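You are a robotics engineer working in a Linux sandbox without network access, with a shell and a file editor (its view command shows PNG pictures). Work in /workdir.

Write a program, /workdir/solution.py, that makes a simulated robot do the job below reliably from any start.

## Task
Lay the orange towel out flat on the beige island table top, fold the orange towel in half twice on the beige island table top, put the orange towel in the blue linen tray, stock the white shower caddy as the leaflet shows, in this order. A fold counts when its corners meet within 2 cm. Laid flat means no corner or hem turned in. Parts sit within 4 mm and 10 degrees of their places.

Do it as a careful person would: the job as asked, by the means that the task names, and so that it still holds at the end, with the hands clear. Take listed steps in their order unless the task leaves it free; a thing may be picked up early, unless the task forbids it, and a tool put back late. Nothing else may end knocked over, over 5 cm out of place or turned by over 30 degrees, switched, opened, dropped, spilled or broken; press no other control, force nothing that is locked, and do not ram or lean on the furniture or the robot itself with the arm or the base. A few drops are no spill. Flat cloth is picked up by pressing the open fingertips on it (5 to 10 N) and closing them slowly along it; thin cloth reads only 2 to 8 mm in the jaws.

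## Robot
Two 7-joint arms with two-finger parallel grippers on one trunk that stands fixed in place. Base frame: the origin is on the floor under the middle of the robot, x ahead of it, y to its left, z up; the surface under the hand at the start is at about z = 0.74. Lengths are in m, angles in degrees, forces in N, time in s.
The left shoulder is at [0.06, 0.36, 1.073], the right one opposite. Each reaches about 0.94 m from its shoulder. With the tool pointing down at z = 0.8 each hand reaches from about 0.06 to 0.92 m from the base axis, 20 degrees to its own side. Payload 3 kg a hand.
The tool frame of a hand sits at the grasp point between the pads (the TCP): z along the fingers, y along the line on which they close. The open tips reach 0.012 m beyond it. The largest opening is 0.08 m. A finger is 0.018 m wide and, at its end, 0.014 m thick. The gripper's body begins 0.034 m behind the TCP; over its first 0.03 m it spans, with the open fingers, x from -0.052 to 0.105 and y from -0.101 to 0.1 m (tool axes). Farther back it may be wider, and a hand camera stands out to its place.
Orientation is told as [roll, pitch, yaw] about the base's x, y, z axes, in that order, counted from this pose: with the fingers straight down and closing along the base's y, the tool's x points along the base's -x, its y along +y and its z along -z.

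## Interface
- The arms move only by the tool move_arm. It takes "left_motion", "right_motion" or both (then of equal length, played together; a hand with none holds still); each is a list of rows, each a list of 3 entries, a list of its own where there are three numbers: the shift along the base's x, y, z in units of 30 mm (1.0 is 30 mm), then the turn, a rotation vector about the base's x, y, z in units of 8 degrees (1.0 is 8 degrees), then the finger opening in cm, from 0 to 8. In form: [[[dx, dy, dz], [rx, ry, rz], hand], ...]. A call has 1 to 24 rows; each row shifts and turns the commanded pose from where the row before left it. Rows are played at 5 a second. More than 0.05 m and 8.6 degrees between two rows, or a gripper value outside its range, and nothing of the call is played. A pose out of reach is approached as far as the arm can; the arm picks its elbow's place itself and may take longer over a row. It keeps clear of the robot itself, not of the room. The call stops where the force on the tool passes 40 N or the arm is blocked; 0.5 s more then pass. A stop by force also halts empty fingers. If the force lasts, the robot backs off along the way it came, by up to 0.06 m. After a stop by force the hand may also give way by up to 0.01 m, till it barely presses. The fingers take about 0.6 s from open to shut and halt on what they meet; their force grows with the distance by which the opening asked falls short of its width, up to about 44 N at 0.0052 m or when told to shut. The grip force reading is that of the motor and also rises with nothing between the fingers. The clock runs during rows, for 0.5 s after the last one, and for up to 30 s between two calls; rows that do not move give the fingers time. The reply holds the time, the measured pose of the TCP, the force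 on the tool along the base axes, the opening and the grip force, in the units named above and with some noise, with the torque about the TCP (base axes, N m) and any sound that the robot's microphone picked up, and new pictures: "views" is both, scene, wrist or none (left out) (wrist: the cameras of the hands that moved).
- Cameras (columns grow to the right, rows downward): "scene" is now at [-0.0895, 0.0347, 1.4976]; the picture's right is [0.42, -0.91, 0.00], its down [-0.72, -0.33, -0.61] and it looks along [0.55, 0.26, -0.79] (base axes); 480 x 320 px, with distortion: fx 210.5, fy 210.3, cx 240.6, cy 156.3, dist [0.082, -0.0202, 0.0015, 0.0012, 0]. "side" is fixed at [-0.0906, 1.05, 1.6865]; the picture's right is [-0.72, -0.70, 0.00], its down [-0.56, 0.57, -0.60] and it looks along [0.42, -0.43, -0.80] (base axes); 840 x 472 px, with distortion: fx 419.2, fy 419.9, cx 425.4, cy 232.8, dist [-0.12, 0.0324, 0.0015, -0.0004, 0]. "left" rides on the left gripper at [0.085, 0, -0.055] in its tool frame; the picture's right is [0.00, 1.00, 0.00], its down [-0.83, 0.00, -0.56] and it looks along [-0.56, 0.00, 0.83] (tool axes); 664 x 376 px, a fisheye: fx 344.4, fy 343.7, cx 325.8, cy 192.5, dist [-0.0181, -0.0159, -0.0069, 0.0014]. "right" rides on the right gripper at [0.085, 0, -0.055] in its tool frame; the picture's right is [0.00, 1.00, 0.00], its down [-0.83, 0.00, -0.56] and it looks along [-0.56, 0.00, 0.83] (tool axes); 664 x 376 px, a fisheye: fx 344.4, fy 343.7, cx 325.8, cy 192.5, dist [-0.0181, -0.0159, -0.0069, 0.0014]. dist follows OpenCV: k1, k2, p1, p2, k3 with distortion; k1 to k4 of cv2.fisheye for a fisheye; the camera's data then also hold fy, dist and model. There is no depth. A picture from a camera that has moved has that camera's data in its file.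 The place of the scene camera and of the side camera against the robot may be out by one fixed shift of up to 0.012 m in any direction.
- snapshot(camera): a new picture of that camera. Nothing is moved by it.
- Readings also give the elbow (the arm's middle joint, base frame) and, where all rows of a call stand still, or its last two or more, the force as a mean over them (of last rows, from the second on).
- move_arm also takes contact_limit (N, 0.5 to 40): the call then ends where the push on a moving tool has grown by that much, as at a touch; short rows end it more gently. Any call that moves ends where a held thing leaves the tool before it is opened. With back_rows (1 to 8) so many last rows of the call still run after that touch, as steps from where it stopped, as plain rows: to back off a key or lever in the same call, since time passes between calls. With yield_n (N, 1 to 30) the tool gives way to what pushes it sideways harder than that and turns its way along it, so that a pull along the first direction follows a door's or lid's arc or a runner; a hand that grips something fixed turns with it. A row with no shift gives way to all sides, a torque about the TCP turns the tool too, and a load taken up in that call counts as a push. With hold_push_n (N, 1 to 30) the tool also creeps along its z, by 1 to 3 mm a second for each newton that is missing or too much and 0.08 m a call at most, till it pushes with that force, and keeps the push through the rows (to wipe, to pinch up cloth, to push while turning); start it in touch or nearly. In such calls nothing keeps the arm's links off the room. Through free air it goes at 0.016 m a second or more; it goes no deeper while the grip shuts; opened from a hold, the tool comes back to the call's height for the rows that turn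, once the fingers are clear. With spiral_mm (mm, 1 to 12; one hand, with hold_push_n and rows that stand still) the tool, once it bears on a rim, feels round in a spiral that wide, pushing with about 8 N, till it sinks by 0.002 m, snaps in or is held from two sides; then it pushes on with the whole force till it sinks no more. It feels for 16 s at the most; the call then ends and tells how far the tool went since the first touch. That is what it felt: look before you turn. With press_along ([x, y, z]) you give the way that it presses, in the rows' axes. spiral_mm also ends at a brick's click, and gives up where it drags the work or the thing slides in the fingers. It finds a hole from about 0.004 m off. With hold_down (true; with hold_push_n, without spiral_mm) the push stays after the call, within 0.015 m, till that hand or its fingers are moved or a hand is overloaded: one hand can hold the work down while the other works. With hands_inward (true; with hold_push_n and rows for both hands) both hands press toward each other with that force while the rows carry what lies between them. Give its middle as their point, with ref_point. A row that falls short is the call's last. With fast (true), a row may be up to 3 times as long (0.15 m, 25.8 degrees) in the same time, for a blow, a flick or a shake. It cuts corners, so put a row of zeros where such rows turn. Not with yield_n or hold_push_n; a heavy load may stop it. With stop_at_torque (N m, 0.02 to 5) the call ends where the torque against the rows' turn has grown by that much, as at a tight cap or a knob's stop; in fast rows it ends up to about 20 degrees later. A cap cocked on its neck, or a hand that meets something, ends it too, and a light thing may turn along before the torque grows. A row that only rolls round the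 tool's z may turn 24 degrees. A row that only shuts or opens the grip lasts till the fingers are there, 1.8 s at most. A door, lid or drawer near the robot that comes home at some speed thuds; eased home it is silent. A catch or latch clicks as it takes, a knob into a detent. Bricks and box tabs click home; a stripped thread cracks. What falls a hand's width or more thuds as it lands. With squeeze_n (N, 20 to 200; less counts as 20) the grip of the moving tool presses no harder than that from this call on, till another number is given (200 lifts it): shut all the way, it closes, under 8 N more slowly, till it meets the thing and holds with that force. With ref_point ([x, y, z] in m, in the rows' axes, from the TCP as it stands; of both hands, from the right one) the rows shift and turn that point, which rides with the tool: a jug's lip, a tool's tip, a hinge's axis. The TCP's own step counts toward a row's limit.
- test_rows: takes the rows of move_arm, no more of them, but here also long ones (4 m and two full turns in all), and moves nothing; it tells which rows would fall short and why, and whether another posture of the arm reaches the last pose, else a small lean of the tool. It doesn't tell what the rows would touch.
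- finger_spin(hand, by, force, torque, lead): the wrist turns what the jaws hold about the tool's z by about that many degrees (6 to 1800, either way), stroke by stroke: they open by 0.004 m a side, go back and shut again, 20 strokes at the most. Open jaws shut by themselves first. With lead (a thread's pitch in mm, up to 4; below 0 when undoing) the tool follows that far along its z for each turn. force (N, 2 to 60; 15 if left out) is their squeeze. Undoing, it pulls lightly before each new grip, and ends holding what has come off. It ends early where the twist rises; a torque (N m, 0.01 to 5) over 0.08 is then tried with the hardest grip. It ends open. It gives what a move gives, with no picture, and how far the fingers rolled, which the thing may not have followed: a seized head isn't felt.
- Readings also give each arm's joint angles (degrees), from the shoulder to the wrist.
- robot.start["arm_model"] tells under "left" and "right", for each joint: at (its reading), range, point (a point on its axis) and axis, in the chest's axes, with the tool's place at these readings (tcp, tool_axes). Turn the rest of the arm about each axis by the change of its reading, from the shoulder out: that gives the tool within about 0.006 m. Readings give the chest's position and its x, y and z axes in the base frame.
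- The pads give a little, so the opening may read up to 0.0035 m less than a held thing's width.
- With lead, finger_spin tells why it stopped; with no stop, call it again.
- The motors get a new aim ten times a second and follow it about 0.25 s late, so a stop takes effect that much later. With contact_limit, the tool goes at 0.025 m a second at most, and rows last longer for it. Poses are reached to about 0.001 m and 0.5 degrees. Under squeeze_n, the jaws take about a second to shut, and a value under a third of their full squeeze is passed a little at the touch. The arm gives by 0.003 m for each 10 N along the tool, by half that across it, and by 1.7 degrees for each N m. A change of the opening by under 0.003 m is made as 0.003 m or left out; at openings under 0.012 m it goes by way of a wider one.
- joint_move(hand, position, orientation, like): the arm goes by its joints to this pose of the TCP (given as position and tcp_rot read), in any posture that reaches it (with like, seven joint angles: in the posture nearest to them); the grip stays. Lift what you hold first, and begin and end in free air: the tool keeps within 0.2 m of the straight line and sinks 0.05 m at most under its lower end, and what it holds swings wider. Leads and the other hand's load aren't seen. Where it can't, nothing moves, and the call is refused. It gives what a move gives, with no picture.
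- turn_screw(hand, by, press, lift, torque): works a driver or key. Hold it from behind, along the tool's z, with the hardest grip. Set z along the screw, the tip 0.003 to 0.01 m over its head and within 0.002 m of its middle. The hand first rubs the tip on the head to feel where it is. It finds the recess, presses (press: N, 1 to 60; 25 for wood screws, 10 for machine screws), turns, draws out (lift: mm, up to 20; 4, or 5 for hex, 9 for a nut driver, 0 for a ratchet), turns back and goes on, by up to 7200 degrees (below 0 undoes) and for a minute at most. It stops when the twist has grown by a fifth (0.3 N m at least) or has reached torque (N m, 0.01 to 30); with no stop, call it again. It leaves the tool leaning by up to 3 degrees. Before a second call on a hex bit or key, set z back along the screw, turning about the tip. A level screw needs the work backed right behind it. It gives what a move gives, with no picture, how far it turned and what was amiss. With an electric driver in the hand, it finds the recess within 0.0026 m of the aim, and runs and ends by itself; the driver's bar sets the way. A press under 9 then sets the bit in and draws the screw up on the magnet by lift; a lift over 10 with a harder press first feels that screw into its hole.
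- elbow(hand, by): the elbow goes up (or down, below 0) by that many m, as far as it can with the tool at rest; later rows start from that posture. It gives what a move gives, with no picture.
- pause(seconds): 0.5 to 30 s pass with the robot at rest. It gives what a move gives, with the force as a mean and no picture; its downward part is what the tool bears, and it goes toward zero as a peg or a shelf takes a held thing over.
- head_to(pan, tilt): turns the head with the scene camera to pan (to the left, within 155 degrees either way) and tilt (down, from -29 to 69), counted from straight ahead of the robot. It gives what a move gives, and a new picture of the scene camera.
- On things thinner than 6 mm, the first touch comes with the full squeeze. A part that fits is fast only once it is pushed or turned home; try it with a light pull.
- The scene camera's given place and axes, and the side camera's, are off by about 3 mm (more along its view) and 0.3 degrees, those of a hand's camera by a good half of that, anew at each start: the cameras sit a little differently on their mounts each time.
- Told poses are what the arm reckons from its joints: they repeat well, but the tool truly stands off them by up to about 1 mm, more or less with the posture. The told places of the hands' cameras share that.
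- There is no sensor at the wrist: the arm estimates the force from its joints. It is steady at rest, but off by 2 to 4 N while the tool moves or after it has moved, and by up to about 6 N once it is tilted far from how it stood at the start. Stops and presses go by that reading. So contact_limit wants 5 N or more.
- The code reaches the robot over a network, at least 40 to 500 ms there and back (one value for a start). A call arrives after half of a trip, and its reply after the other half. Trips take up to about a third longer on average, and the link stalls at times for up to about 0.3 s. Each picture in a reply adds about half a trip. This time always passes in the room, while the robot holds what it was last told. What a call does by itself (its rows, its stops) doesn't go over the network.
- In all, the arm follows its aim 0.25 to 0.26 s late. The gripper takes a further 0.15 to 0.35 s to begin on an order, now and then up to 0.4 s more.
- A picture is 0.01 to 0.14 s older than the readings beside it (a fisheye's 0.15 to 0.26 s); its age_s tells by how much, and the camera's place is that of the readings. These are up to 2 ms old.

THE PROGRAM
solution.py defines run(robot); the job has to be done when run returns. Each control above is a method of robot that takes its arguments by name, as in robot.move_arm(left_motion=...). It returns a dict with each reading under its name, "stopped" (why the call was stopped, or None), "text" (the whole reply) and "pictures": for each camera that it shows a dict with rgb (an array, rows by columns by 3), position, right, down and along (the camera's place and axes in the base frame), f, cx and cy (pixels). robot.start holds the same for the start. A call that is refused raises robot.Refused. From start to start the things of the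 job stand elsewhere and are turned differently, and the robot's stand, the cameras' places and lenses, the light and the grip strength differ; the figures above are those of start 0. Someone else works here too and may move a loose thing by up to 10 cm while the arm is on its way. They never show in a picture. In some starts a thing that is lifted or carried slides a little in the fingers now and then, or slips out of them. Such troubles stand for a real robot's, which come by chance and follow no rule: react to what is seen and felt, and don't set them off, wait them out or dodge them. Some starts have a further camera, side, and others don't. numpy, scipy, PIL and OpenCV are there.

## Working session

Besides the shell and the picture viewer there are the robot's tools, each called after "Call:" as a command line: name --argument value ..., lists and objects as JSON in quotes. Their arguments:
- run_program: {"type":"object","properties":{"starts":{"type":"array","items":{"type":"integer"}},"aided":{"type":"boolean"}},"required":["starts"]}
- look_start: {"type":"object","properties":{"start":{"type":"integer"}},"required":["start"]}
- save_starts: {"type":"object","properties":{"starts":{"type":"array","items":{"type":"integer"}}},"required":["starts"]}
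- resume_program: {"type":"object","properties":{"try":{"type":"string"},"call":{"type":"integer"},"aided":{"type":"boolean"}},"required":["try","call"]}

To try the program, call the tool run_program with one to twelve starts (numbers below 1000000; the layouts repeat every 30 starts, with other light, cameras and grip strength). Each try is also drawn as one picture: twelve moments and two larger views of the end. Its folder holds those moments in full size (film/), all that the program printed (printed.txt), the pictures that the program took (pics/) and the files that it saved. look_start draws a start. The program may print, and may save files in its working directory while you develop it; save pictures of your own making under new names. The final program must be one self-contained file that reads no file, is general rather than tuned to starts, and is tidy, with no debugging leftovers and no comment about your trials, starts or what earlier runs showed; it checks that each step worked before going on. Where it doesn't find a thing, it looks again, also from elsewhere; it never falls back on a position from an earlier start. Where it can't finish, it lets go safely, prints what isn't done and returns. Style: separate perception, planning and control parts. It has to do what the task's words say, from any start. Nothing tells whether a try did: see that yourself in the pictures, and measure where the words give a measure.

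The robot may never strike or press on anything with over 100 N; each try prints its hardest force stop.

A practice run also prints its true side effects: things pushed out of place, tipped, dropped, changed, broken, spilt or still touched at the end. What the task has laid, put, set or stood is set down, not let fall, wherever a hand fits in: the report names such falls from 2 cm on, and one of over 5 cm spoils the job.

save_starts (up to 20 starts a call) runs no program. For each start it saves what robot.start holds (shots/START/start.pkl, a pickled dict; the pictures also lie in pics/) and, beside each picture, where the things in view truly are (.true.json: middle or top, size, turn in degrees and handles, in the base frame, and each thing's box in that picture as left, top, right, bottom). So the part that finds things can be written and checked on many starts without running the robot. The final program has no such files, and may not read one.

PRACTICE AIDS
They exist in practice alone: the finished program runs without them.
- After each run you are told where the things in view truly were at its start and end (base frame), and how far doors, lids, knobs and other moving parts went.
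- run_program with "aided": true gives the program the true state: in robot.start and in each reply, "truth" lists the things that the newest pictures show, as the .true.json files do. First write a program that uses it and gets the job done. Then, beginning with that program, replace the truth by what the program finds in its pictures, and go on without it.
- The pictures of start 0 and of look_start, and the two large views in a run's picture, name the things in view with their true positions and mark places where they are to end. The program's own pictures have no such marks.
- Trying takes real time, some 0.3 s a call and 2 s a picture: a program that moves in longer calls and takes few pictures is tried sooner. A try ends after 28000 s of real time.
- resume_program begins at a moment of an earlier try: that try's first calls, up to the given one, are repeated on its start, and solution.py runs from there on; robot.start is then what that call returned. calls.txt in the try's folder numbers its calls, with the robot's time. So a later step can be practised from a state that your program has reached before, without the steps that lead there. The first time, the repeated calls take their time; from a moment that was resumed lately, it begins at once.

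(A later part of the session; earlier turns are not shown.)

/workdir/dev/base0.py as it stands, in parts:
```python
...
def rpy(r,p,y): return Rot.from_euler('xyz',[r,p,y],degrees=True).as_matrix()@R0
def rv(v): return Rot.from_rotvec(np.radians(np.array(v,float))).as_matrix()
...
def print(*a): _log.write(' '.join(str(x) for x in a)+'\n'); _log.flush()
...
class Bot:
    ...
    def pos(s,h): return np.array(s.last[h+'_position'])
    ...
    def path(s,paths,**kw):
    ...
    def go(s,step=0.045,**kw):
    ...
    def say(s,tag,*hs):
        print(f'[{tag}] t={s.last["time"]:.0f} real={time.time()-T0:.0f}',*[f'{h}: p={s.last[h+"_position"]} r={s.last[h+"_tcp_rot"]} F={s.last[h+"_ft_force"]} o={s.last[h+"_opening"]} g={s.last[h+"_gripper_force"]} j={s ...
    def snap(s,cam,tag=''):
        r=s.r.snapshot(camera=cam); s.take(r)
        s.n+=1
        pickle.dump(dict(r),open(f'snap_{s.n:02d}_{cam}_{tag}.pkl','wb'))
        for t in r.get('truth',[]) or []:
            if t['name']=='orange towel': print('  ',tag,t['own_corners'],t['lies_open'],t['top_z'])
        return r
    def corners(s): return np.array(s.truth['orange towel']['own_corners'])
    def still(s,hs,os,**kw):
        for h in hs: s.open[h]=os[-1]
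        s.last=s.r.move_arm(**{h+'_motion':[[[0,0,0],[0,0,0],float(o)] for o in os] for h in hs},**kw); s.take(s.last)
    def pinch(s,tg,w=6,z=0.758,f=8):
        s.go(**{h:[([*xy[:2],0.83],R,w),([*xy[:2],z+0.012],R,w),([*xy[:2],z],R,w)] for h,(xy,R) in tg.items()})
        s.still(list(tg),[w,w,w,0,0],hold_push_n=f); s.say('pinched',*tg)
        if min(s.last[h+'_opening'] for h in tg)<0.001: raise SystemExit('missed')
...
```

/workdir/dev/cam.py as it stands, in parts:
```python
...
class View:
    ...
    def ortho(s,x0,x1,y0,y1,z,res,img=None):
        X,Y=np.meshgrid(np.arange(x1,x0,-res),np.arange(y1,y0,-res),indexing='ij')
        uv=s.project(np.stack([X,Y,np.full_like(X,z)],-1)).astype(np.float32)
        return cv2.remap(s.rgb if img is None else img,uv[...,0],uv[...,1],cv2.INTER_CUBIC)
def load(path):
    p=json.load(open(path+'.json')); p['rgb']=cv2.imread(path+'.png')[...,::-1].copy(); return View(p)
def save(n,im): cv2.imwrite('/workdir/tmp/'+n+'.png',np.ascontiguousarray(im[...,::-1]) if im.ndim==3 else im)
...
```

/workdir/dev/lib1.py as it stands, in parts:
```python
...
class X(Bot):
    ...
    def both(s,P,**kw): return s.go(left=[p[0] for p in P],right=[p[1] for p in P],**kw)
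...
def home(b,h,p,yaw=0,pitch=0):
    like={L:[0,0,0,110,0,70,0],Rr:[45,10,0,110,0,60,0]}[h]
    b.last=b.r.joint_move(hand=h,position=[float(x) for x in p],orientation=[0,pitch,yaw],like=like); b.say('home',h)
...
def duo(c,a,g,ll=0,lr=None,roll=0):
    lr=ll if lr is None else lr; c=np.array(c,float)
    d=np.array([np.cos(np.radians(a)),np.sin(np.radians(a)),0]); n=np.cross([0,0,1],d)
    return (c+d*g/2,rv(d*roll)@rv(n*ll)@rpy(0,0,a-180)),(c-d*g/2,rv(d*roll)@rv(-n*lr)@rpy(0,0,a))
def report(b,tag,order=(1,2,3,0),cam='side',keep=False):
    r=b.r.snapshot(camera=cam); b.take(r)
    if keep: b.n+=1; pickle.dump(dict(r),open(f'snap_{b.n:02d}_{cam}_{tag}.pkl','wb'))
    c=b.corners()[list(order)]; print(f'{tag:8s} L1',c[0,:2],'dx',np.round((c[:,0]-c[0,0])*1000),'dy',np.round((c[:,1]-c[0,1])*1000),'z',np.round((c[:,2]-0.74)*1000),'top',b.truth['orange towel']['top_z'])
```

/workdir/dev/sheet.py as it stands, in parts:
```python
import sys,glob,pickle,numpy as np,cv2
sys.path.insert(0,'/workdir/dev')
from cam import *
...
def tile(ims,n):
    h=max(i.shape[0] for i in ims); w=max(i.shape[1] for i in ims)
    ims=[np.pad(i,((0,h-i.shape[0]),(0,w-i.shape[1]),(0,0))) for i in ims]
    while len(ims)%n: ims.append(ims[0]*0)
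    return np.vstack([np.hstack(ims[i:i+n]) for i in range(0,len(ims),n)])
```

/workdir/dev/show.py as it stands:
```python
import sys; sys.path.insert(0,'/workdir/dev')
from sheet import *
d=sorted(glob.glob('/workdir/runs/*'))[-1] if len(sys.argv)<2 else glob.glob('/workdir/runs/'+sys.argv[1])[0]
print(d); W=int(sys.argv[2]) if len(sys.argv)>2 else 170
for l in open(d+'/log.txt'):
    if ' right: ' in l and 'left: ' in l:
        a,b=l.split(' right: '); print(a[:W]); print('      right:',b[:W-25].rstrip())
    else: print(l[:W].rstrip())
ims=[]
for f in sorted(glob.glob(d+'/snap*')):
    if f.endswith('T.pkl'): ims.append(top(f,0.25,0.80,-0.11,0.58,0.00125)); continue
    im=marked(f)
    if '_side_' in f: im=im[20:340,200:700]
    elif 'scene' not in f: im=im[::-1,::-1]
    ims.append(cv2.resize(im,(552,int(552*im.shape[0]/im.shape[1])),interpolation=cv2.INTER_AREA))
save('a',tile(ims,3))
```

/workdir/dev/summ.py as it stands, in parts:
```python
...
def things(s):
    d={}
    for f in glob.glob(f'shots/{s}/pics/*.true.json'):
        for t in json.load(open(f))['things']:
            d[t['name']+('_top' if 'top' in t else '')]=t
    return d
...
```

View /workdir/tmp/a.png

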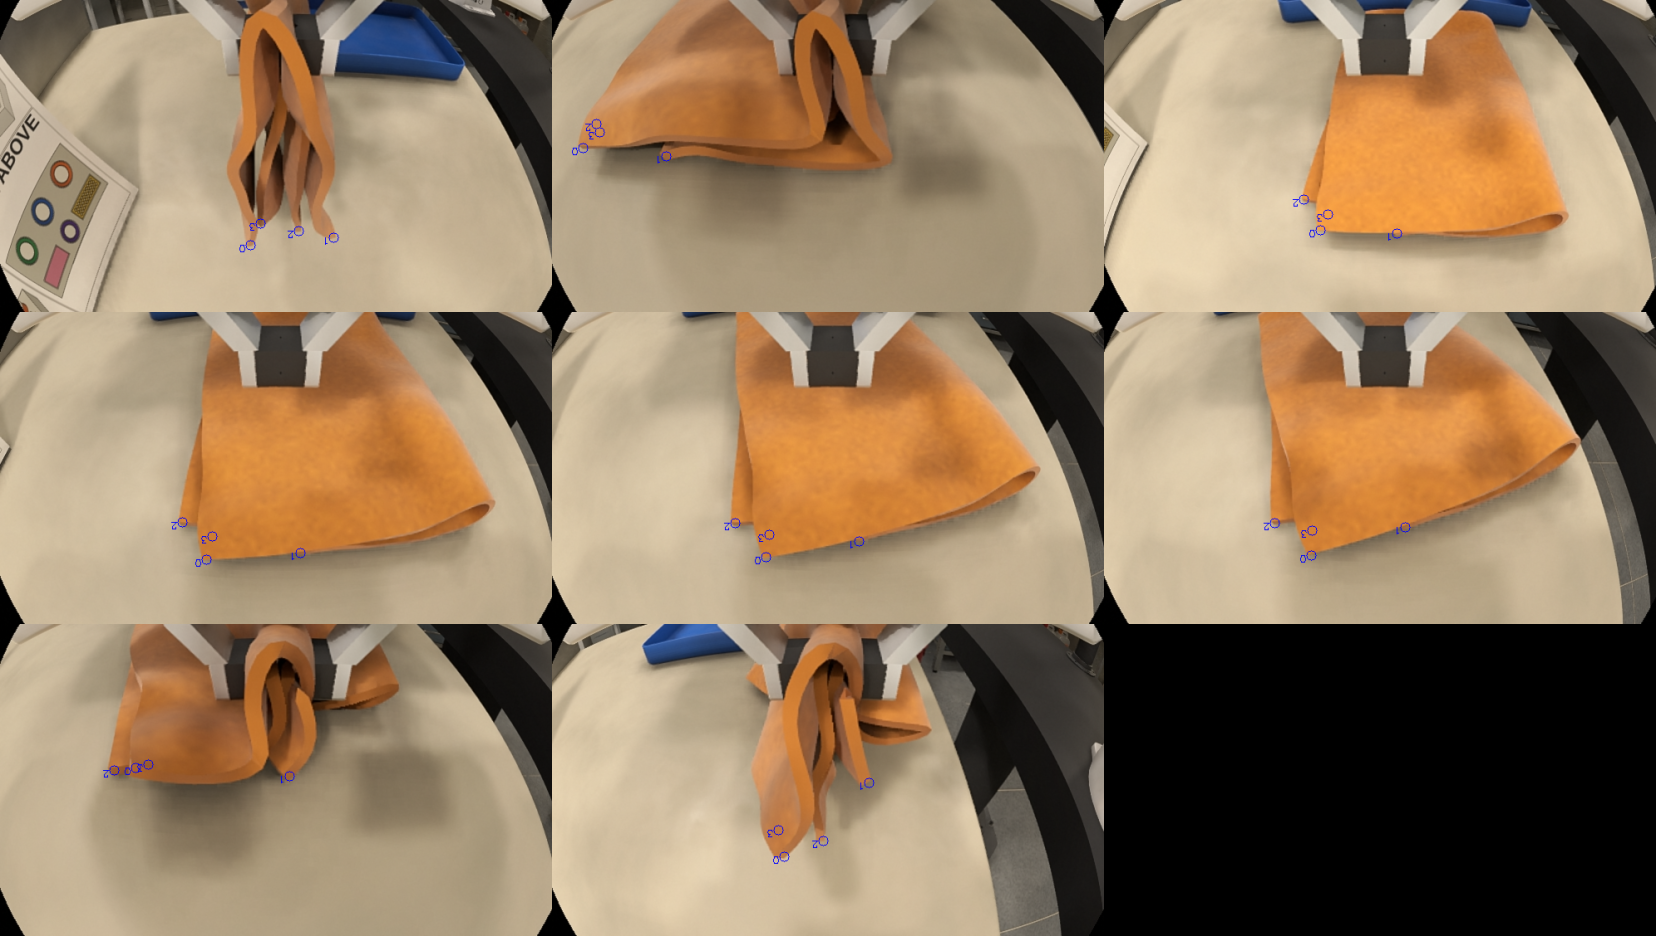

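```bash
cd /workdir; cat > dev/e19.py <<'EOF'
def run(robot):
    b=X(robot); print('off [0 0]')
    home(b,L,[0.5,0.4,1.05])
    my=0.262; g=0.178
    D=lambda x,z,t=0: duo([x,my,z],90,g,3,3,-t)
    rep=lambda t,**k: report(b,t,**k)
    P=D(0.446,0.92); b.both([P])
    b.pinch({L:(P[0][0],P[0][1]),Rr:(P[1][0],P[1][1])},w=5.0,z=0.763,f=10)
    b.both([D(0.446,0.85),D(0.446,0.93),D(0.62,0.93)],step=0.03); b.still([L,Rr],[0]*2); rep('hang'); b.snap(L,'hang')
    b.both([D(0.62,0.905),D(0.57,0.875),D(0.52,0.835),D(0.47,0.795),D(0.44,0.782)],step=0.025); rep('laid'); b.snap(L,'laid')
    b.still([L,Rr],[3]); b.both([tuple((w[0],w[1],3) for w in D(0.44,0.84))]); rep('free')
    c=b.corners(); m=np.array([c[:,0].mean()-0.08,0.265]); R=rpy(0,0,-90)
    b.go(right=([0.42,0.0,0.95],rpy(0,0,90),8),left=([*m,0.86],R,8)); b.snap(L,'free')
    b.go(left=[([*m,0.79],R),([*m,0.775],R)]); b.still([L],[8]*3,hold_push_n=6); b.say('press',L)
    p=b.pos(L); t=np.array([0.50,0.30,p[2]])
    b.path({L:[(p+(t-p)*i/13,rpy(0,0,-90+90*i/13)) for i in range(1,14)]},hold_push_n=6); b.say('turned',L)
    b.go(left=[(b.pos(L)+[0,0,0.08],None),([0.48,0.30,1.0],rpy(0,15,0))]); b.snap(L,'turnT'); rep('turned')
    c=b.corners(); ye=c[:,1].max(); y1=c[:,1].min(); x=c[:,0].mean()+0.075; ys=c[0,1]-0.165
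    RL,RR=rv([-5,0,0])@rpy(0,0,-90),rv([5,0,0])@rpy(0,0,90)
    b.both([(([x,ye+0.03,0.9],RL),([x,ys-0.02,0.9],RR)),(([x,ye+0.025,0.78],RL),([x,ys-0.02,0.78],RR))]); b.both([(([x,ye+0.025,0.7555],RL),([x,ys-0.02,0.7555],RR))],step=0.008)
    b.say('down',L,Rr)
    for gp in (0.175,0.160,0.148):
        b.both([(([x,ys+gp,0.7555],RL),([x,ys,0.7555],RR))],step=0.006); rep('g%d'%(gp*1000)); b.snap(L,'g%d'%(gp*1000))
    b.go(right=[([x,ys-0.03,0.757],RR),([x,ys-0.03,0.9],RR)],step=0.015); rep('unback')
    b.go(left=[([x,ys+gp+0.02,0.757],RL),([x,ys+gp+0.02,0.85],RL)],step=0.015); rep('free')
    b.go(right=([0.42,0.0,0.95],rpy(0,0,90),8),left=([x-0.02,0.30,0.87],rpy(0,0,0))); b.snap(L,'end')
    b.go(left=([0.48,0.30,1.0],rpy(0,15,0))); b.snap(L,'endT')
EOF
cat dev/base0.py dev/lib1.py dev/e19.py > solution.py
```

```text
(no output)
```

Call:
resume_program --try "runs/011_start9" --call 93 --aided true

```text
start 9: the program ran to its end; ended at 303 s after 41 calls; force stops 0; side effects: none; picture: runs/022_start9/film.png
truly, at the start (base frame, m): orange towel middle [0.525, 0.354, 0.763], its own corners [[0.516, 0.32, 0.742], [0.643, 0.255, 0.752], [0.636, 0.3, 0.773], [0.398, 0.368, 0.743]], 24% lying open; beige island table top top [0.674, 0.485, 0.74], turned -90.0 degrees; blue linen tray top [0.49, 0.015, 0.744], turned -90.0 degrees; green shampoo bottle middle [0.402, 0.56, 0.797], turned -127.0 degrees; blue shower gel bottle middle [0.458, 0.748, 0.797], turned -146.0 degrees; orange lotion bottle middle [0.524, 0.557, 0.797], turned 98.0 degrees; purple deodorant bottle middle [0.43, 0.685, 0.787], turned 18.0 degrees; pink soap bar middle [0.367, 0.8, 0.773], turned -93.0 degrees; yellow nail brush middle [0.379, 0.633,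 0.773], turned -162.0 degrees; blue linen tray middle [0.49, 0.015, 0.757], turned -90.0 degrees; shower stock board middle [0.475, 0.685, 0.745], turned -90.0 degrees; white shower caddy middle [0.561, 0.7, 0.767], turned -90.0 degrees
truly, at the end (base frame, m): orange towel middle [0.502, 0.308, 0.752], its own corners [[0.387, 0.393, 0.753], [0.386, 0.354, 0.743], [0.4, 0.387, 0.743], [0.402, 0.394, 0.749]], 28% lying open; beige island table top top [0.674, 0.485, 0.74], turned -90.0 degrees; blue linen tray top [0.491, 0.008, 0.744], turned -90.0 degrees; green shampoo bottle middle [0.402, 0.56, 0.797], turned -127.0 degrees; blue shower gel bottle middle [0.458, 0.748, 0.797], turned -146.0 degrees; orange lotion bottle middle [0.524, 0.557, 0.797], turned 98.0 degrees; purple deodorant bottle middle [0.43, 0.685, 0.787], turned 18.0 degrees; pink soap bar middle [0.367, 0.8, 0.773], turned -93.0 degrees; yellow nail brush middle [0.379, 0.633, 0.773], turned -162.0 degrees; blue linen tray middle [0.491, 0.008, 0.757], turned -90.0 degrees
```

```bash
cd /workdir; python dev/show.py '022*' 130 | grep -v "^   [a-zA-Z0-9]* \[\["
```

```text
/workdir/runs/022_start9
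off [0 0]
[home] t=236 real=12 left: p=[0.5003, 0.4003, 1.0492] r=[0.0, 0.1, -0.1] F=[0.3, -1.1, -0.6] o=0.0801 g=0.0 j=[-11.3, -16.7, 5.9,
[pinched] t=245 real=42 left: p=[0.4462, 0.3502, 0.7597] r=[0.2, -3.0, -90.1] F=[-0.3, -1.2, 10.0] o=0.0095 g=36.9 j=[1.4, 19.9, 3
      right: p=[0.4465, 0.1752, 0.7591] r=[-0.5, -3.4, 90.0] F=[2.2, 2.2, 10.1] o=0.0088 g=35.2 j=[39.1, 46.8, 15.3, 1
short right 0.006 [0.6188 0.1719 0.9247] [32.1, 51.2, 17.7, 64.6, -12.8, 64.5, -41.3]
hang     L1 [0.587 0.379] dx [ 0. 22. 47. 48.] dy [  0.  -8. -13.   5.] z [48. 37. 38. 50.] top 0.932
laid     L1 [0.524 0.382] dx [ 0. 35. 47. 44.] dy [  0. -11. -13.   1.] z [ 3.  3.  9. 13.] top 0.788
free     L1 [0.525 0.381] dx [ 0. 34. 46. 44.] dy [  0. -11. -13.   2.] z [ 3.  3.  9. 13.] top 0.784
[press] t=265 real=138 left: p=[0.4758, 0.2651, 0.7687] r=[-0.2, 0.0, -90.0] F=[-1.5, -0.1, 2.1] o=0.0798 g=0.0 j=[13.5, 20.8, -0.
[turned] t=268 real=158 left: p=[0.5012, 0.2997, 0.7665] r=[0.2, -0.2, -0.2] F=[-1.0, -0.9, 4.1] o=0.0798 g=0.0 j=[28.0, 24.1, -15
turned   L1 [0.386 0.355] dx [ 0. 14. 16.  2.] dy [ 0. 34. 45. 43.] z [ 3.  3. 10. 14.] top 0.782
[down] t=278 real=183 left: p=[0.4689, 0.425, 0.7554] r=[0.0, -4.8, -90.1] F=[-0.4, 0.6, -0.7] o=0.0801 g=0.1 j=[24.7, 26.4, -25.6
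      right: p=[0.4689, 0.2129, 0.7554] r=[-0.1, -5.0, 90.0] F=[1.5, 0.1, -0.6] o=0.0798 g=0.1 j=[38.9, 53.4, 17.3, 89
g175     L1 [0.386 0.355] dx [ 0. 14. 16.  2.] dy [ 0. 33. 42. 42.] z [ 3.  3.  9. 14.] top 0.782
g160     L1 [0.387 0.355] dx [ 0. 13. 15.  2.] dy [ 0. 26. 26. 32.] z [ 3.  3.  9. 19.] top 0.781
g148     L1 [0.389 0.353] dx [ 0. 12. 14.  1.] dy [ 0. 18. 19. 26.] z [ 8.  3.  8. 17.] top 0.784
unback   L1 [0.389 0.353] dx [ 0. 12. 14.  1.] dy [ 0. 18. 19. 25.] z [ 8.  3.  8. 17.] top 0.783
free     L1 [0.386 0.354] dx [ 0. 14. 16.  1.] dy [ 0. 33. 40. 39.] z [ 3.  3.  9. 13.] top 0.78
```

View /workdir/tmp/a.png

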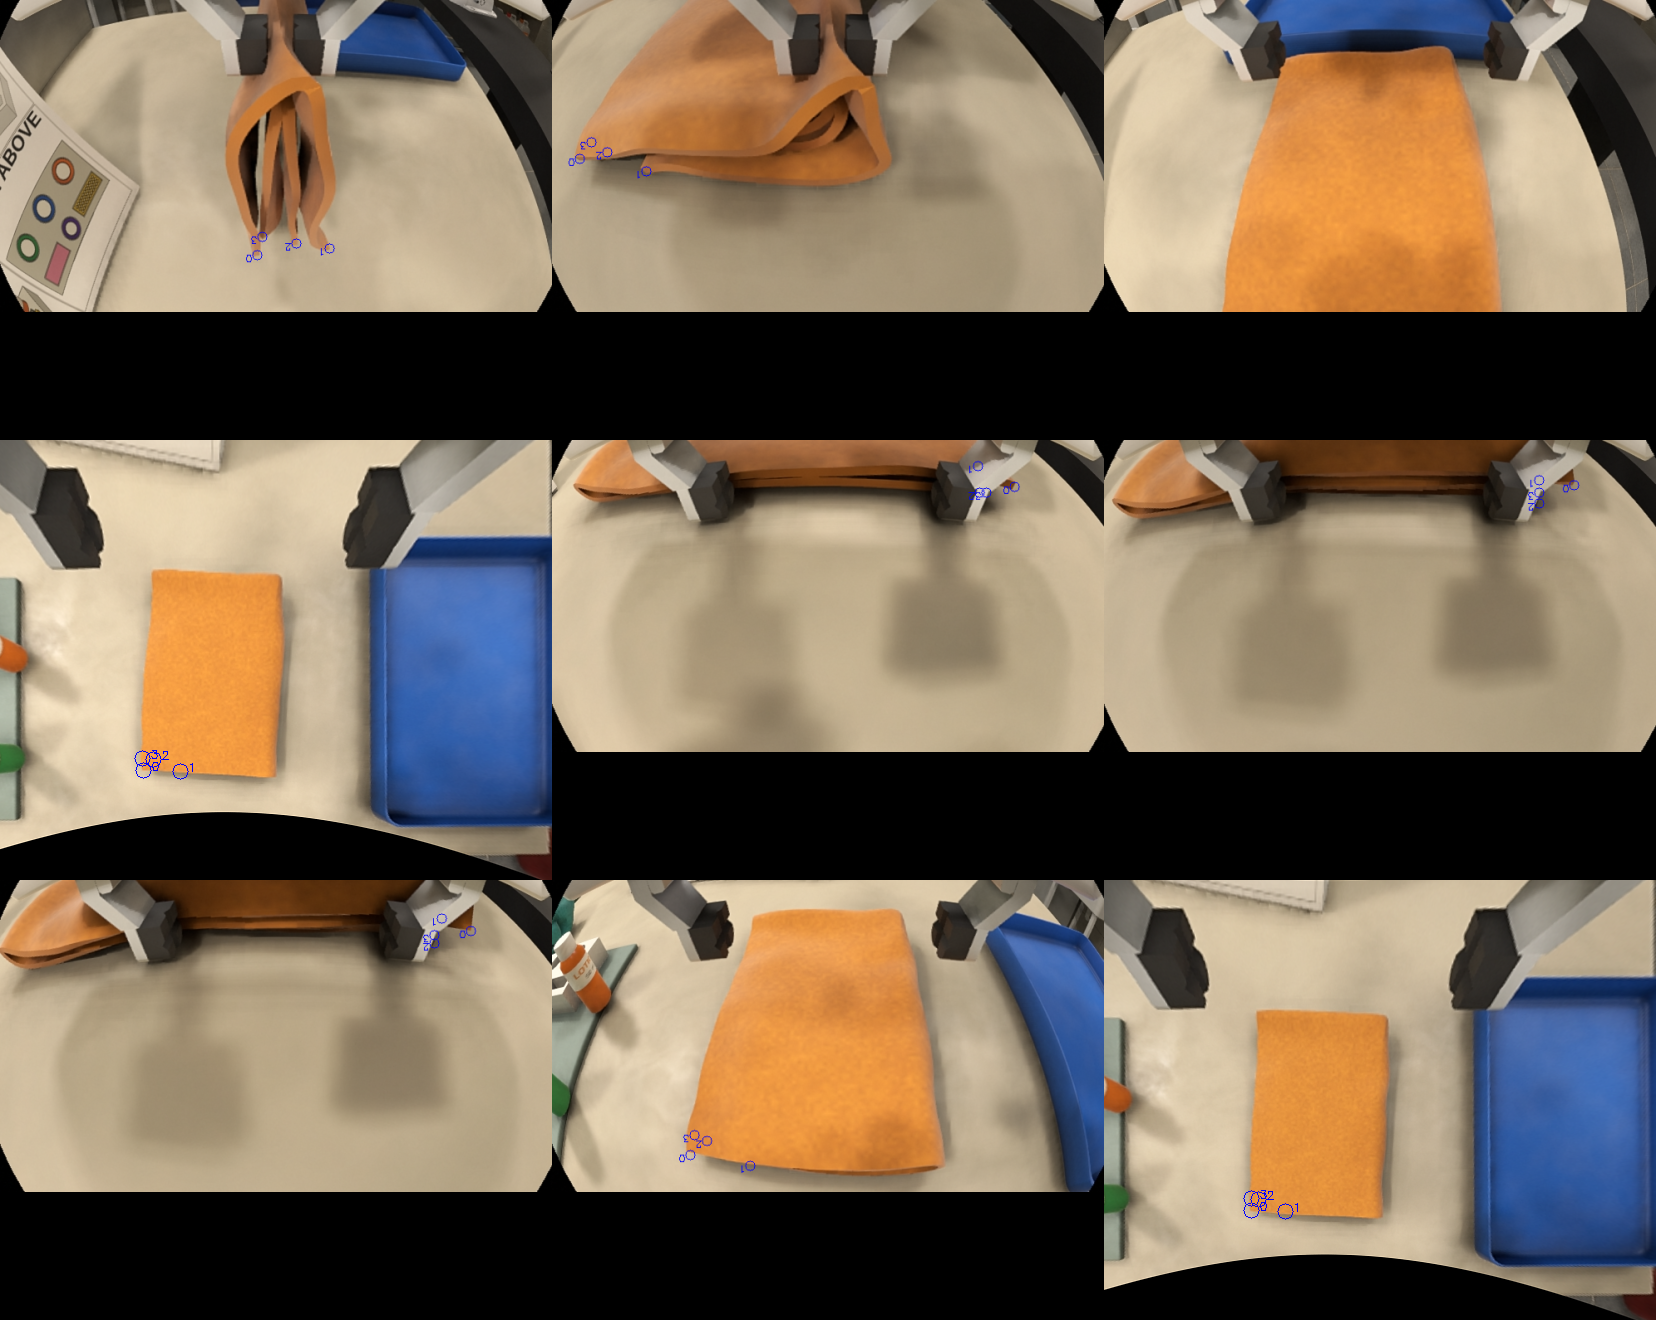

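```bash
cd /workdir; cat > dev/e20.py <<'EOF'
def run(robot):
    b=X(robot); print('off [0 0]')
    home(b,L,[0.5,0.4,1.05])
    my=0.262; g=0.178
    D=lambda x,z,t=0: duo([x,my,z],90,g,3,3,t)
    rep=lambda t,**k: report(b,t,order=(0,3,2,1),**k)
    P=D(0.446,0.92); b.both([P])
    b.pinch({L:(P[0][0],P[0][1]),Rr:(P[1][0],P[1][1])},w=5.0,z=0.763,f=10)
    b.both([D(0.446,0.85),D(0.446,0.93)],step=0.03); rep('hang0')
    for k,(t1,z1,t2,z2) in enumerate([(35,0.79,20,0.775),(50,0.82,20,0.775)]):
        b.both([D(0.36,0.95,30),D(0.255,0.95,max(t1,45))],step=0.03); b.still([L,Rr],[0]*3); b.say('out',L,Rr); rep('hang'); 
        b.both([D(0.255,z1+0.01,t1)],step=0.03); b.say('low',L,Rr); rep('low',keep=True)
        b.both([D(0.30,z1,t1),D(0.34,z1,t1)],step=0.02); rep('half'); b.snap(L,'half')
        b.both([D(0.46,z1,t1)],step=0.02); rep('on'); b.snap(L,'on')
        b.both([D(0.50,z2,t2)],step=0.02); rep('laid'); b.snap(L,'laid')
        if k==0: b.both([D(0.46,0.86,10),D(0.44,0.94,10)],step=0.03)
    b.still([L,Rr],[3]); b.both([tuple((w[0],w[1],3) for w in D(0.52,0.84,10))]); rep('free'); b.snap(L,'free')
EOF
cat dev/base0.py dev/lib1.py dev/e20.py > solution.py
```

```text
(no output)
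```

Call:
resume_program --try "runs/011_start9" --call 93 --aided true

```text
start 9: the program ran to its end; ended at 289 s after 39 calls; force stops 0; side effects: none; picture: runs/023_start9/film.png
truly, at the start (base frame, m): orange towel middle [0.525, 0.354, 0.763], its own corners [[0.516, 0.32, 0.742], [0.643, 0.255, 0.752], [0.636, 0.3, 0.773], [0.398, 0.368, 0.743]], 24% lying open; beige island table top top [0.674, 0.485, 0.74], turned -90.0 degrees; blue linen tray top [0.49, 0.015, 0.744], turned -90.0 degrees; green shampoo bottle middle [0.402, 0.56, 0.797], turned -127.0 degrees; blue shower gel bottle middle [0.458, 0.748, 0.797], turned -146.0 degrees; orange lotion bottle middle [0.524, 0.557, 0.797], turned 98.0 degrees; purple deodorant bottle middle [0.43, 0.685, 0.787], turned 18.0 degrees; pink soap bar middle [0.367, 0.8, 0.773], turned -93.0 degrees; yellow nail brush middle [0.379, 0.633, 0.773], turned -162.0 degrees; blue linen tray middle [0.49, 0.015, 0.757], turned -90.0 degrees; shower stock board middle [0.475, 0.685, 0.745], turned -90.0 degrees; white shower caddy middle [0.561, 0.7, 0.767], turned -90.0 degrees
truly, at the end (base frame, m): orange towel middle [0.438, 0.266, 0.752], its own corners [[0.378, 0.383, 0.743], [0.369, 0.384, 0.766], [0.359, 0.37, 0.754], [0.365, 0.373, 0.745]], 28% lying open; beige island table top top [0.674, 0.485, 0.74], turned -90.0 degrees; blue linen tray top [0.491, 0.008, 0.744], turned -90.0 degrees; green shampoo bottle middle [0.402, 0.56, 0.797], turned -127.0 degrees; blue shower gel bottle middle [0.458, 0.748, 0.797], turned -146.0 degrees; orange lotion bottle middle [0.524, 0.557, 0.797], turned 98.0 degrees; purple deodorant bottle middle [0.43, 0.685, 0.787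], turned 18.0 degrees; pink soap bar middle [0.367, 0.8, 0.773], turned -93.0 degrees; yellow nail brush middle [0.379, 0.633, 0.773], turned -162.0 degrees; blue linen tray middle [0.491, 0.008, 0.757], turned -90.0 degrees; shower stock board middle [0.475, 0.685, 0.745], turned -90.0 degrees; white shower caddy middle [0.561, 0.7, 0.767], turned -90.0 degrees; caddy leaflet middle [0.894, 0.496, 0.873], turned -101.0 degrees
```

```bash
cd /workdir; python dev/show.py '023*' 150 | grep -v "^   [a-zA-Z0-9]* \[\["
```

```text
/workdir/runs/023_start9
off [0 0]
[home] t=236 real=15 left: p=[0.5003, 0.4003, 1.0492] r=[0.0, 0.1, -0.1] F=[0.3, -1.1, -0.6] o=0.0801 g=0.0 j=[-11.3, -16.7, 5.9, 140.1, 2.0, 56.6, -6
[pinched] t=245 real=48 left: p=[0.4463, 0.3499, 0.7597] r=[0.2, -2.8, -90.1] F=[-0.1, 0.0, 9.9] o=0.0095 g=36.9 j=[1.8, 19.9, 2.8, 154.8, 21.2, 5.2, 
      right: p=[0.4464, 0.1754, 0.7589] r=[-0.3, -3.4, 89.7] F=[0.8, 0.1, 9.5] o=0.0091 g=35.3 j=[39.0, 46.9, 15.4, 100.9, -17.6, 31.8, -2
short right 0.007 [0.4446 0.1716 0.9234] [34.1, 28.8, 21.7, 103.9, -11.4, 47.6, -29.3]
hang0    L1 [0.464 0.384] dx [  0.  -1. -31. -51.] dy [  0. -18. -13.  -4.] z [51. 39. 38. 48.] top 0.933
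[out] t=252 real=91 left: p=[0.2554, 0.3515, 0.9502] r=[-44.5, -2.1, -87.6] F=[-1.2, -2.5, -0.9] o=0.0084 g=33.9 j=[5.0, -20.8, -5.7, 160.2, 1.5, 84.9
      right: p=[0.2556, 0.1737, 0.9498] r=[44.6, -2.1, 87.8] F=[1.7, 3.0, -2.1] o=0.008 g=31.7 j=[23.7, 29.1, 38.8, 108.2, 23.9, 70.2, -39
hang     L1 [0.26  0.381] dx [  0.  -4. -31. -49.] dy [  0. -13. -11.   0.] z [69. 65. 65. 85.] top 0.956
[low] t=255 real=107 left: p=[0.2543, 0.3513, 0.8002] r=[-35.7, -2.5, -88.4] F=[-1.6, -1.7, 1.1] o=0.0084 g=33.6 j=[6.4, 2.9, -5.7, 167.4, 5.1, 45.4, 
      right: p=[0.2537, 0.1725, 0.8001] r=[35.8, -2.4, 88.5] F=[1.1, 3.4, -1.0] o=0.008 g=31.1 j=[31.4, 41.4, 32.2, 111.6, 14.9, 49.3, -41
low      L1 [0.259 0.382] dx [  0.  -5. -34. -50.] dy [  0. -15. -13.  -2.] z [-82. -87. -87. -68.] top 0.805
half     L1 [0.263 0.383] dx [  0.  -4. -18. -35.] dy [  0. -12. -11.  -2.] z [-51. -54. -50. -33.] top 0.795
on       L1 [0.344 0.381] dx [  0. -13. -17. -19.] dy [  0. -10.  -9.   1.] z [ 3.  5. 13. 26.] top 0.795
laid     L1 [0.384 0.383] dx [  0. -14. -18. -19.] dy [  0. -10.  -9.   1.] z [ 3.  5. 13. 26.] top 0.78
[out] t=272 real=214 left: p=[0.2555, 0.3508, 0.9508] r=[-49.3, -2.1, -87.4] F=[-1.0, -0.6, 0.1] o=0.0073 g=31.2 j=[3.9, -16.6, -4.5, 157.6, 2.2, 88.1
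      right: p=[0.2553, 0.1731, 0.9505] r=[49.6, -1.7, 87.5] F=[1.4, 0.9, -2.0] o=0.0073 g=28.3 j=[27.6, 29.9, 33.3, 105.9, 28.8, 75.0, -4
hang     L1 [0.256 0.383] dx [  0.  -3. -32. -48.] dy [  0. -12. -12.  -1.] z [70. 65. 65. 86.] top 0.956
[low] t=274 real=233 left: p=[0.2539, 0.3512, 0.8296] r=[-50.1, -1.9, -87.7] F=[-1.2, -0.9, 0.5] o=0.0073 g=31.2 j=[4.5, 6.1, -4.3, 158.7, 3.8, 65.4, 
      right: p=[0.2553, 0.1727, 0.83] r=[50.1, -1.8, 87.9] F=[-1.1, 1.9, -2.1] o=0.0073 g=29.1 j=[31.6, 42.8, 29.2, 104.7, 25.9, 65.4, -47
low      L1 [0.245 0.382] dx [  0.  -4. -30. -45.] dy [  0. -12. -12.   0.] z [-51. -57. -55. -33.] top 0.836
half     L1 [0.267 0.384] dx [  0.  -5. -18. -33.] dy [  0. -11. -13.  -1.] z [-38. -45. -42. -14.] top 0.825
on       L1 [0.357 0.383] dx [  0. -13. -19.  -9.] dy [  0. -10. -13.   1.] z [ 3.  5. 14. 24.] top 0.825
laid     L1 [0.38  0.384] dx [  0. -13. -18.  -8.] dy [  0. -10. -13.   1.] z [ 3.  5. 14. 26.] top 0.779
free     L1 [0.378 0.383] dx [  0. -13. -19.  -9.] dy [  0. -10. -13.   1.] z [ 3.  5. 14. 26.] top 0.776
```

View /workdir/tmp/a.png

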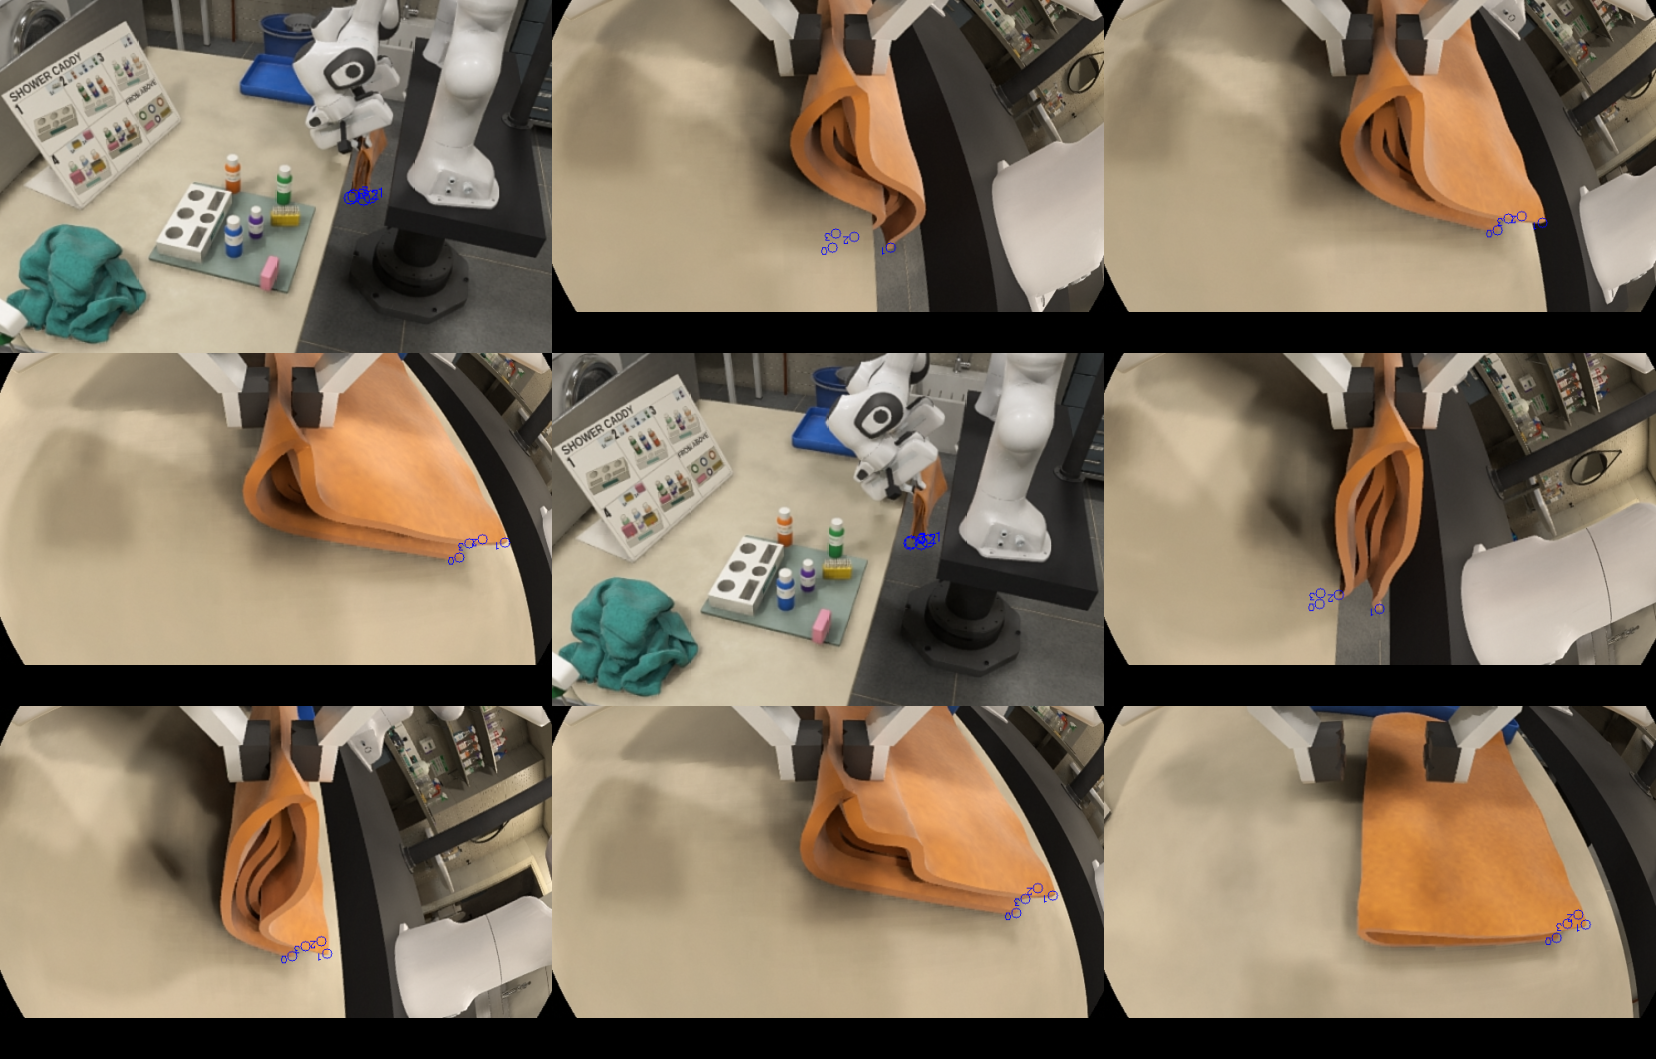

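```bash
cd /workdir; cat dev/summ.py | head -30; cat dev/sheet.py; ls shots | wc -l; ls shots/0 shots/0/pics; cat > dev/t1.py <<'EOF'
import sys; sys.path.insert(0,'/workdir/dev')
from sheet import *
from summ import things
import os
ims=[]
for s in range(30):
    T=things(s); 
    r=pickle.load(open(f'/workdir/shots/{s}/start.pkl','rb'))
    t=[v for k,v in T.items() if 'towel' in k and 'orange' in k][0]
    c=np.array(t.get('centre',t.get('middle')))[:2]-[0.525,0.354]
    v=View(r['pictures']['scene'])
    im=v.ortho(0.15+c[0],1.1+c[0],-0.2+c[1],1.1+c[1],0.74,0.004)
    im=np.ascontiguousarray(im); cv2.putText(im,str(s),(4,16),0,0.55,(255,0,0),2); ims.append(im)
save('a',tile(ims,5))
EOF
python dev/t1.py | tail -3
```

```text
import pickle, json, glob, numpy as np, cv2
def things(s):
    d={}
    for f in glob.glob(f'shots/{s}/pics/*.true.json'):
        for t in json.load(open(f))['things']:
            d[t['name']+('_top' if 'top' in t else '')]=t
    return d
if __name__=='__main__':
  for s in range(30):
    st=pickle.load(open(f'shots/{s}/start.pkl','rb'))
    print('==',s,list(st['pictures']),st['left_position'],st['right_position'],st['head pan, tilt'],st['chest position'])
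    for k,t in sorted(things(s).items()):
        print('   ',k,t.get('centre',t.get('top')),t.get('size'),t.get('yaw'),t.get('tilt'),t.get('lies_open',''))
import sys,glob,pickle,numpy as np,cv2
sys.path.insert(0,'/workdir/dev')
from cam import *
def snap(f):
    r=pickle.load(open(f,'rb')); v=View(next(iter(r['pictures'].values()))); T=[t for t in r.get('truth',[]) or [] if t['name']=='orange towel']
    return v,(np.array(T[0]['own_corners']) if T else None)
def marked(f,scale=1):
    v,c=snap(f); im=cv2.resize(v.rgb,None,fx=scale,fy=scale,interpolation=cv2.INTER_CUBIC)
    if c is not None:
        for i,p in enumerate(v.project(c)*scale): cv2.circle(im,tuple(int(a) for a in p),6,(0,0,255),1); cv2.putText(im,str(i),(int(p[0])+6,int(p[1])),0,0.4,(0,0,255))
    return im
def top(f,x0=0.25,x1=0.85,y0=0.1,y1=0.58,res=0.0012,z=0.745):
    v,c=snap(f); im=v.ortho(x0,x1,y0,y1,z,res)
    if c is not None:
        for i,q in enumerate(v.on_plane(v.project(c),z)):
            p=(int((y1-q[1])/res),int((x1-q[0])/res)); cv2.circle(im,p,8,(0,0,255),1); cv2.putText(im,str(i),(p[0]+8,p[1]),0,0.4,(0,0,255))
    return im
def tile(ims,n):
    h=max(i.shape[0] for i in ims); w=max(i.shape[1] for i in ims)
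    ims=[np.pad(i,((0,h-i.shape[0]),(0,w-i.shape[1]),(0,0))) for i in ims]
    while len(ims)%n: ims.append(ims[0]*0)
    return np.vstack([np.hstack(ims[i:i+n]) for i in range(0,len(ims),n)])
30
shots/0:
pics
start.pkl

shots/0/pics:
000_left.json
000_left.png
000_left.true.json
000_right.json
000_right.png
000_right.true.json
000_scene.json
000_scene.png
000_scene.true.json
000_side.json
000_side.png
000_side.true.json
```

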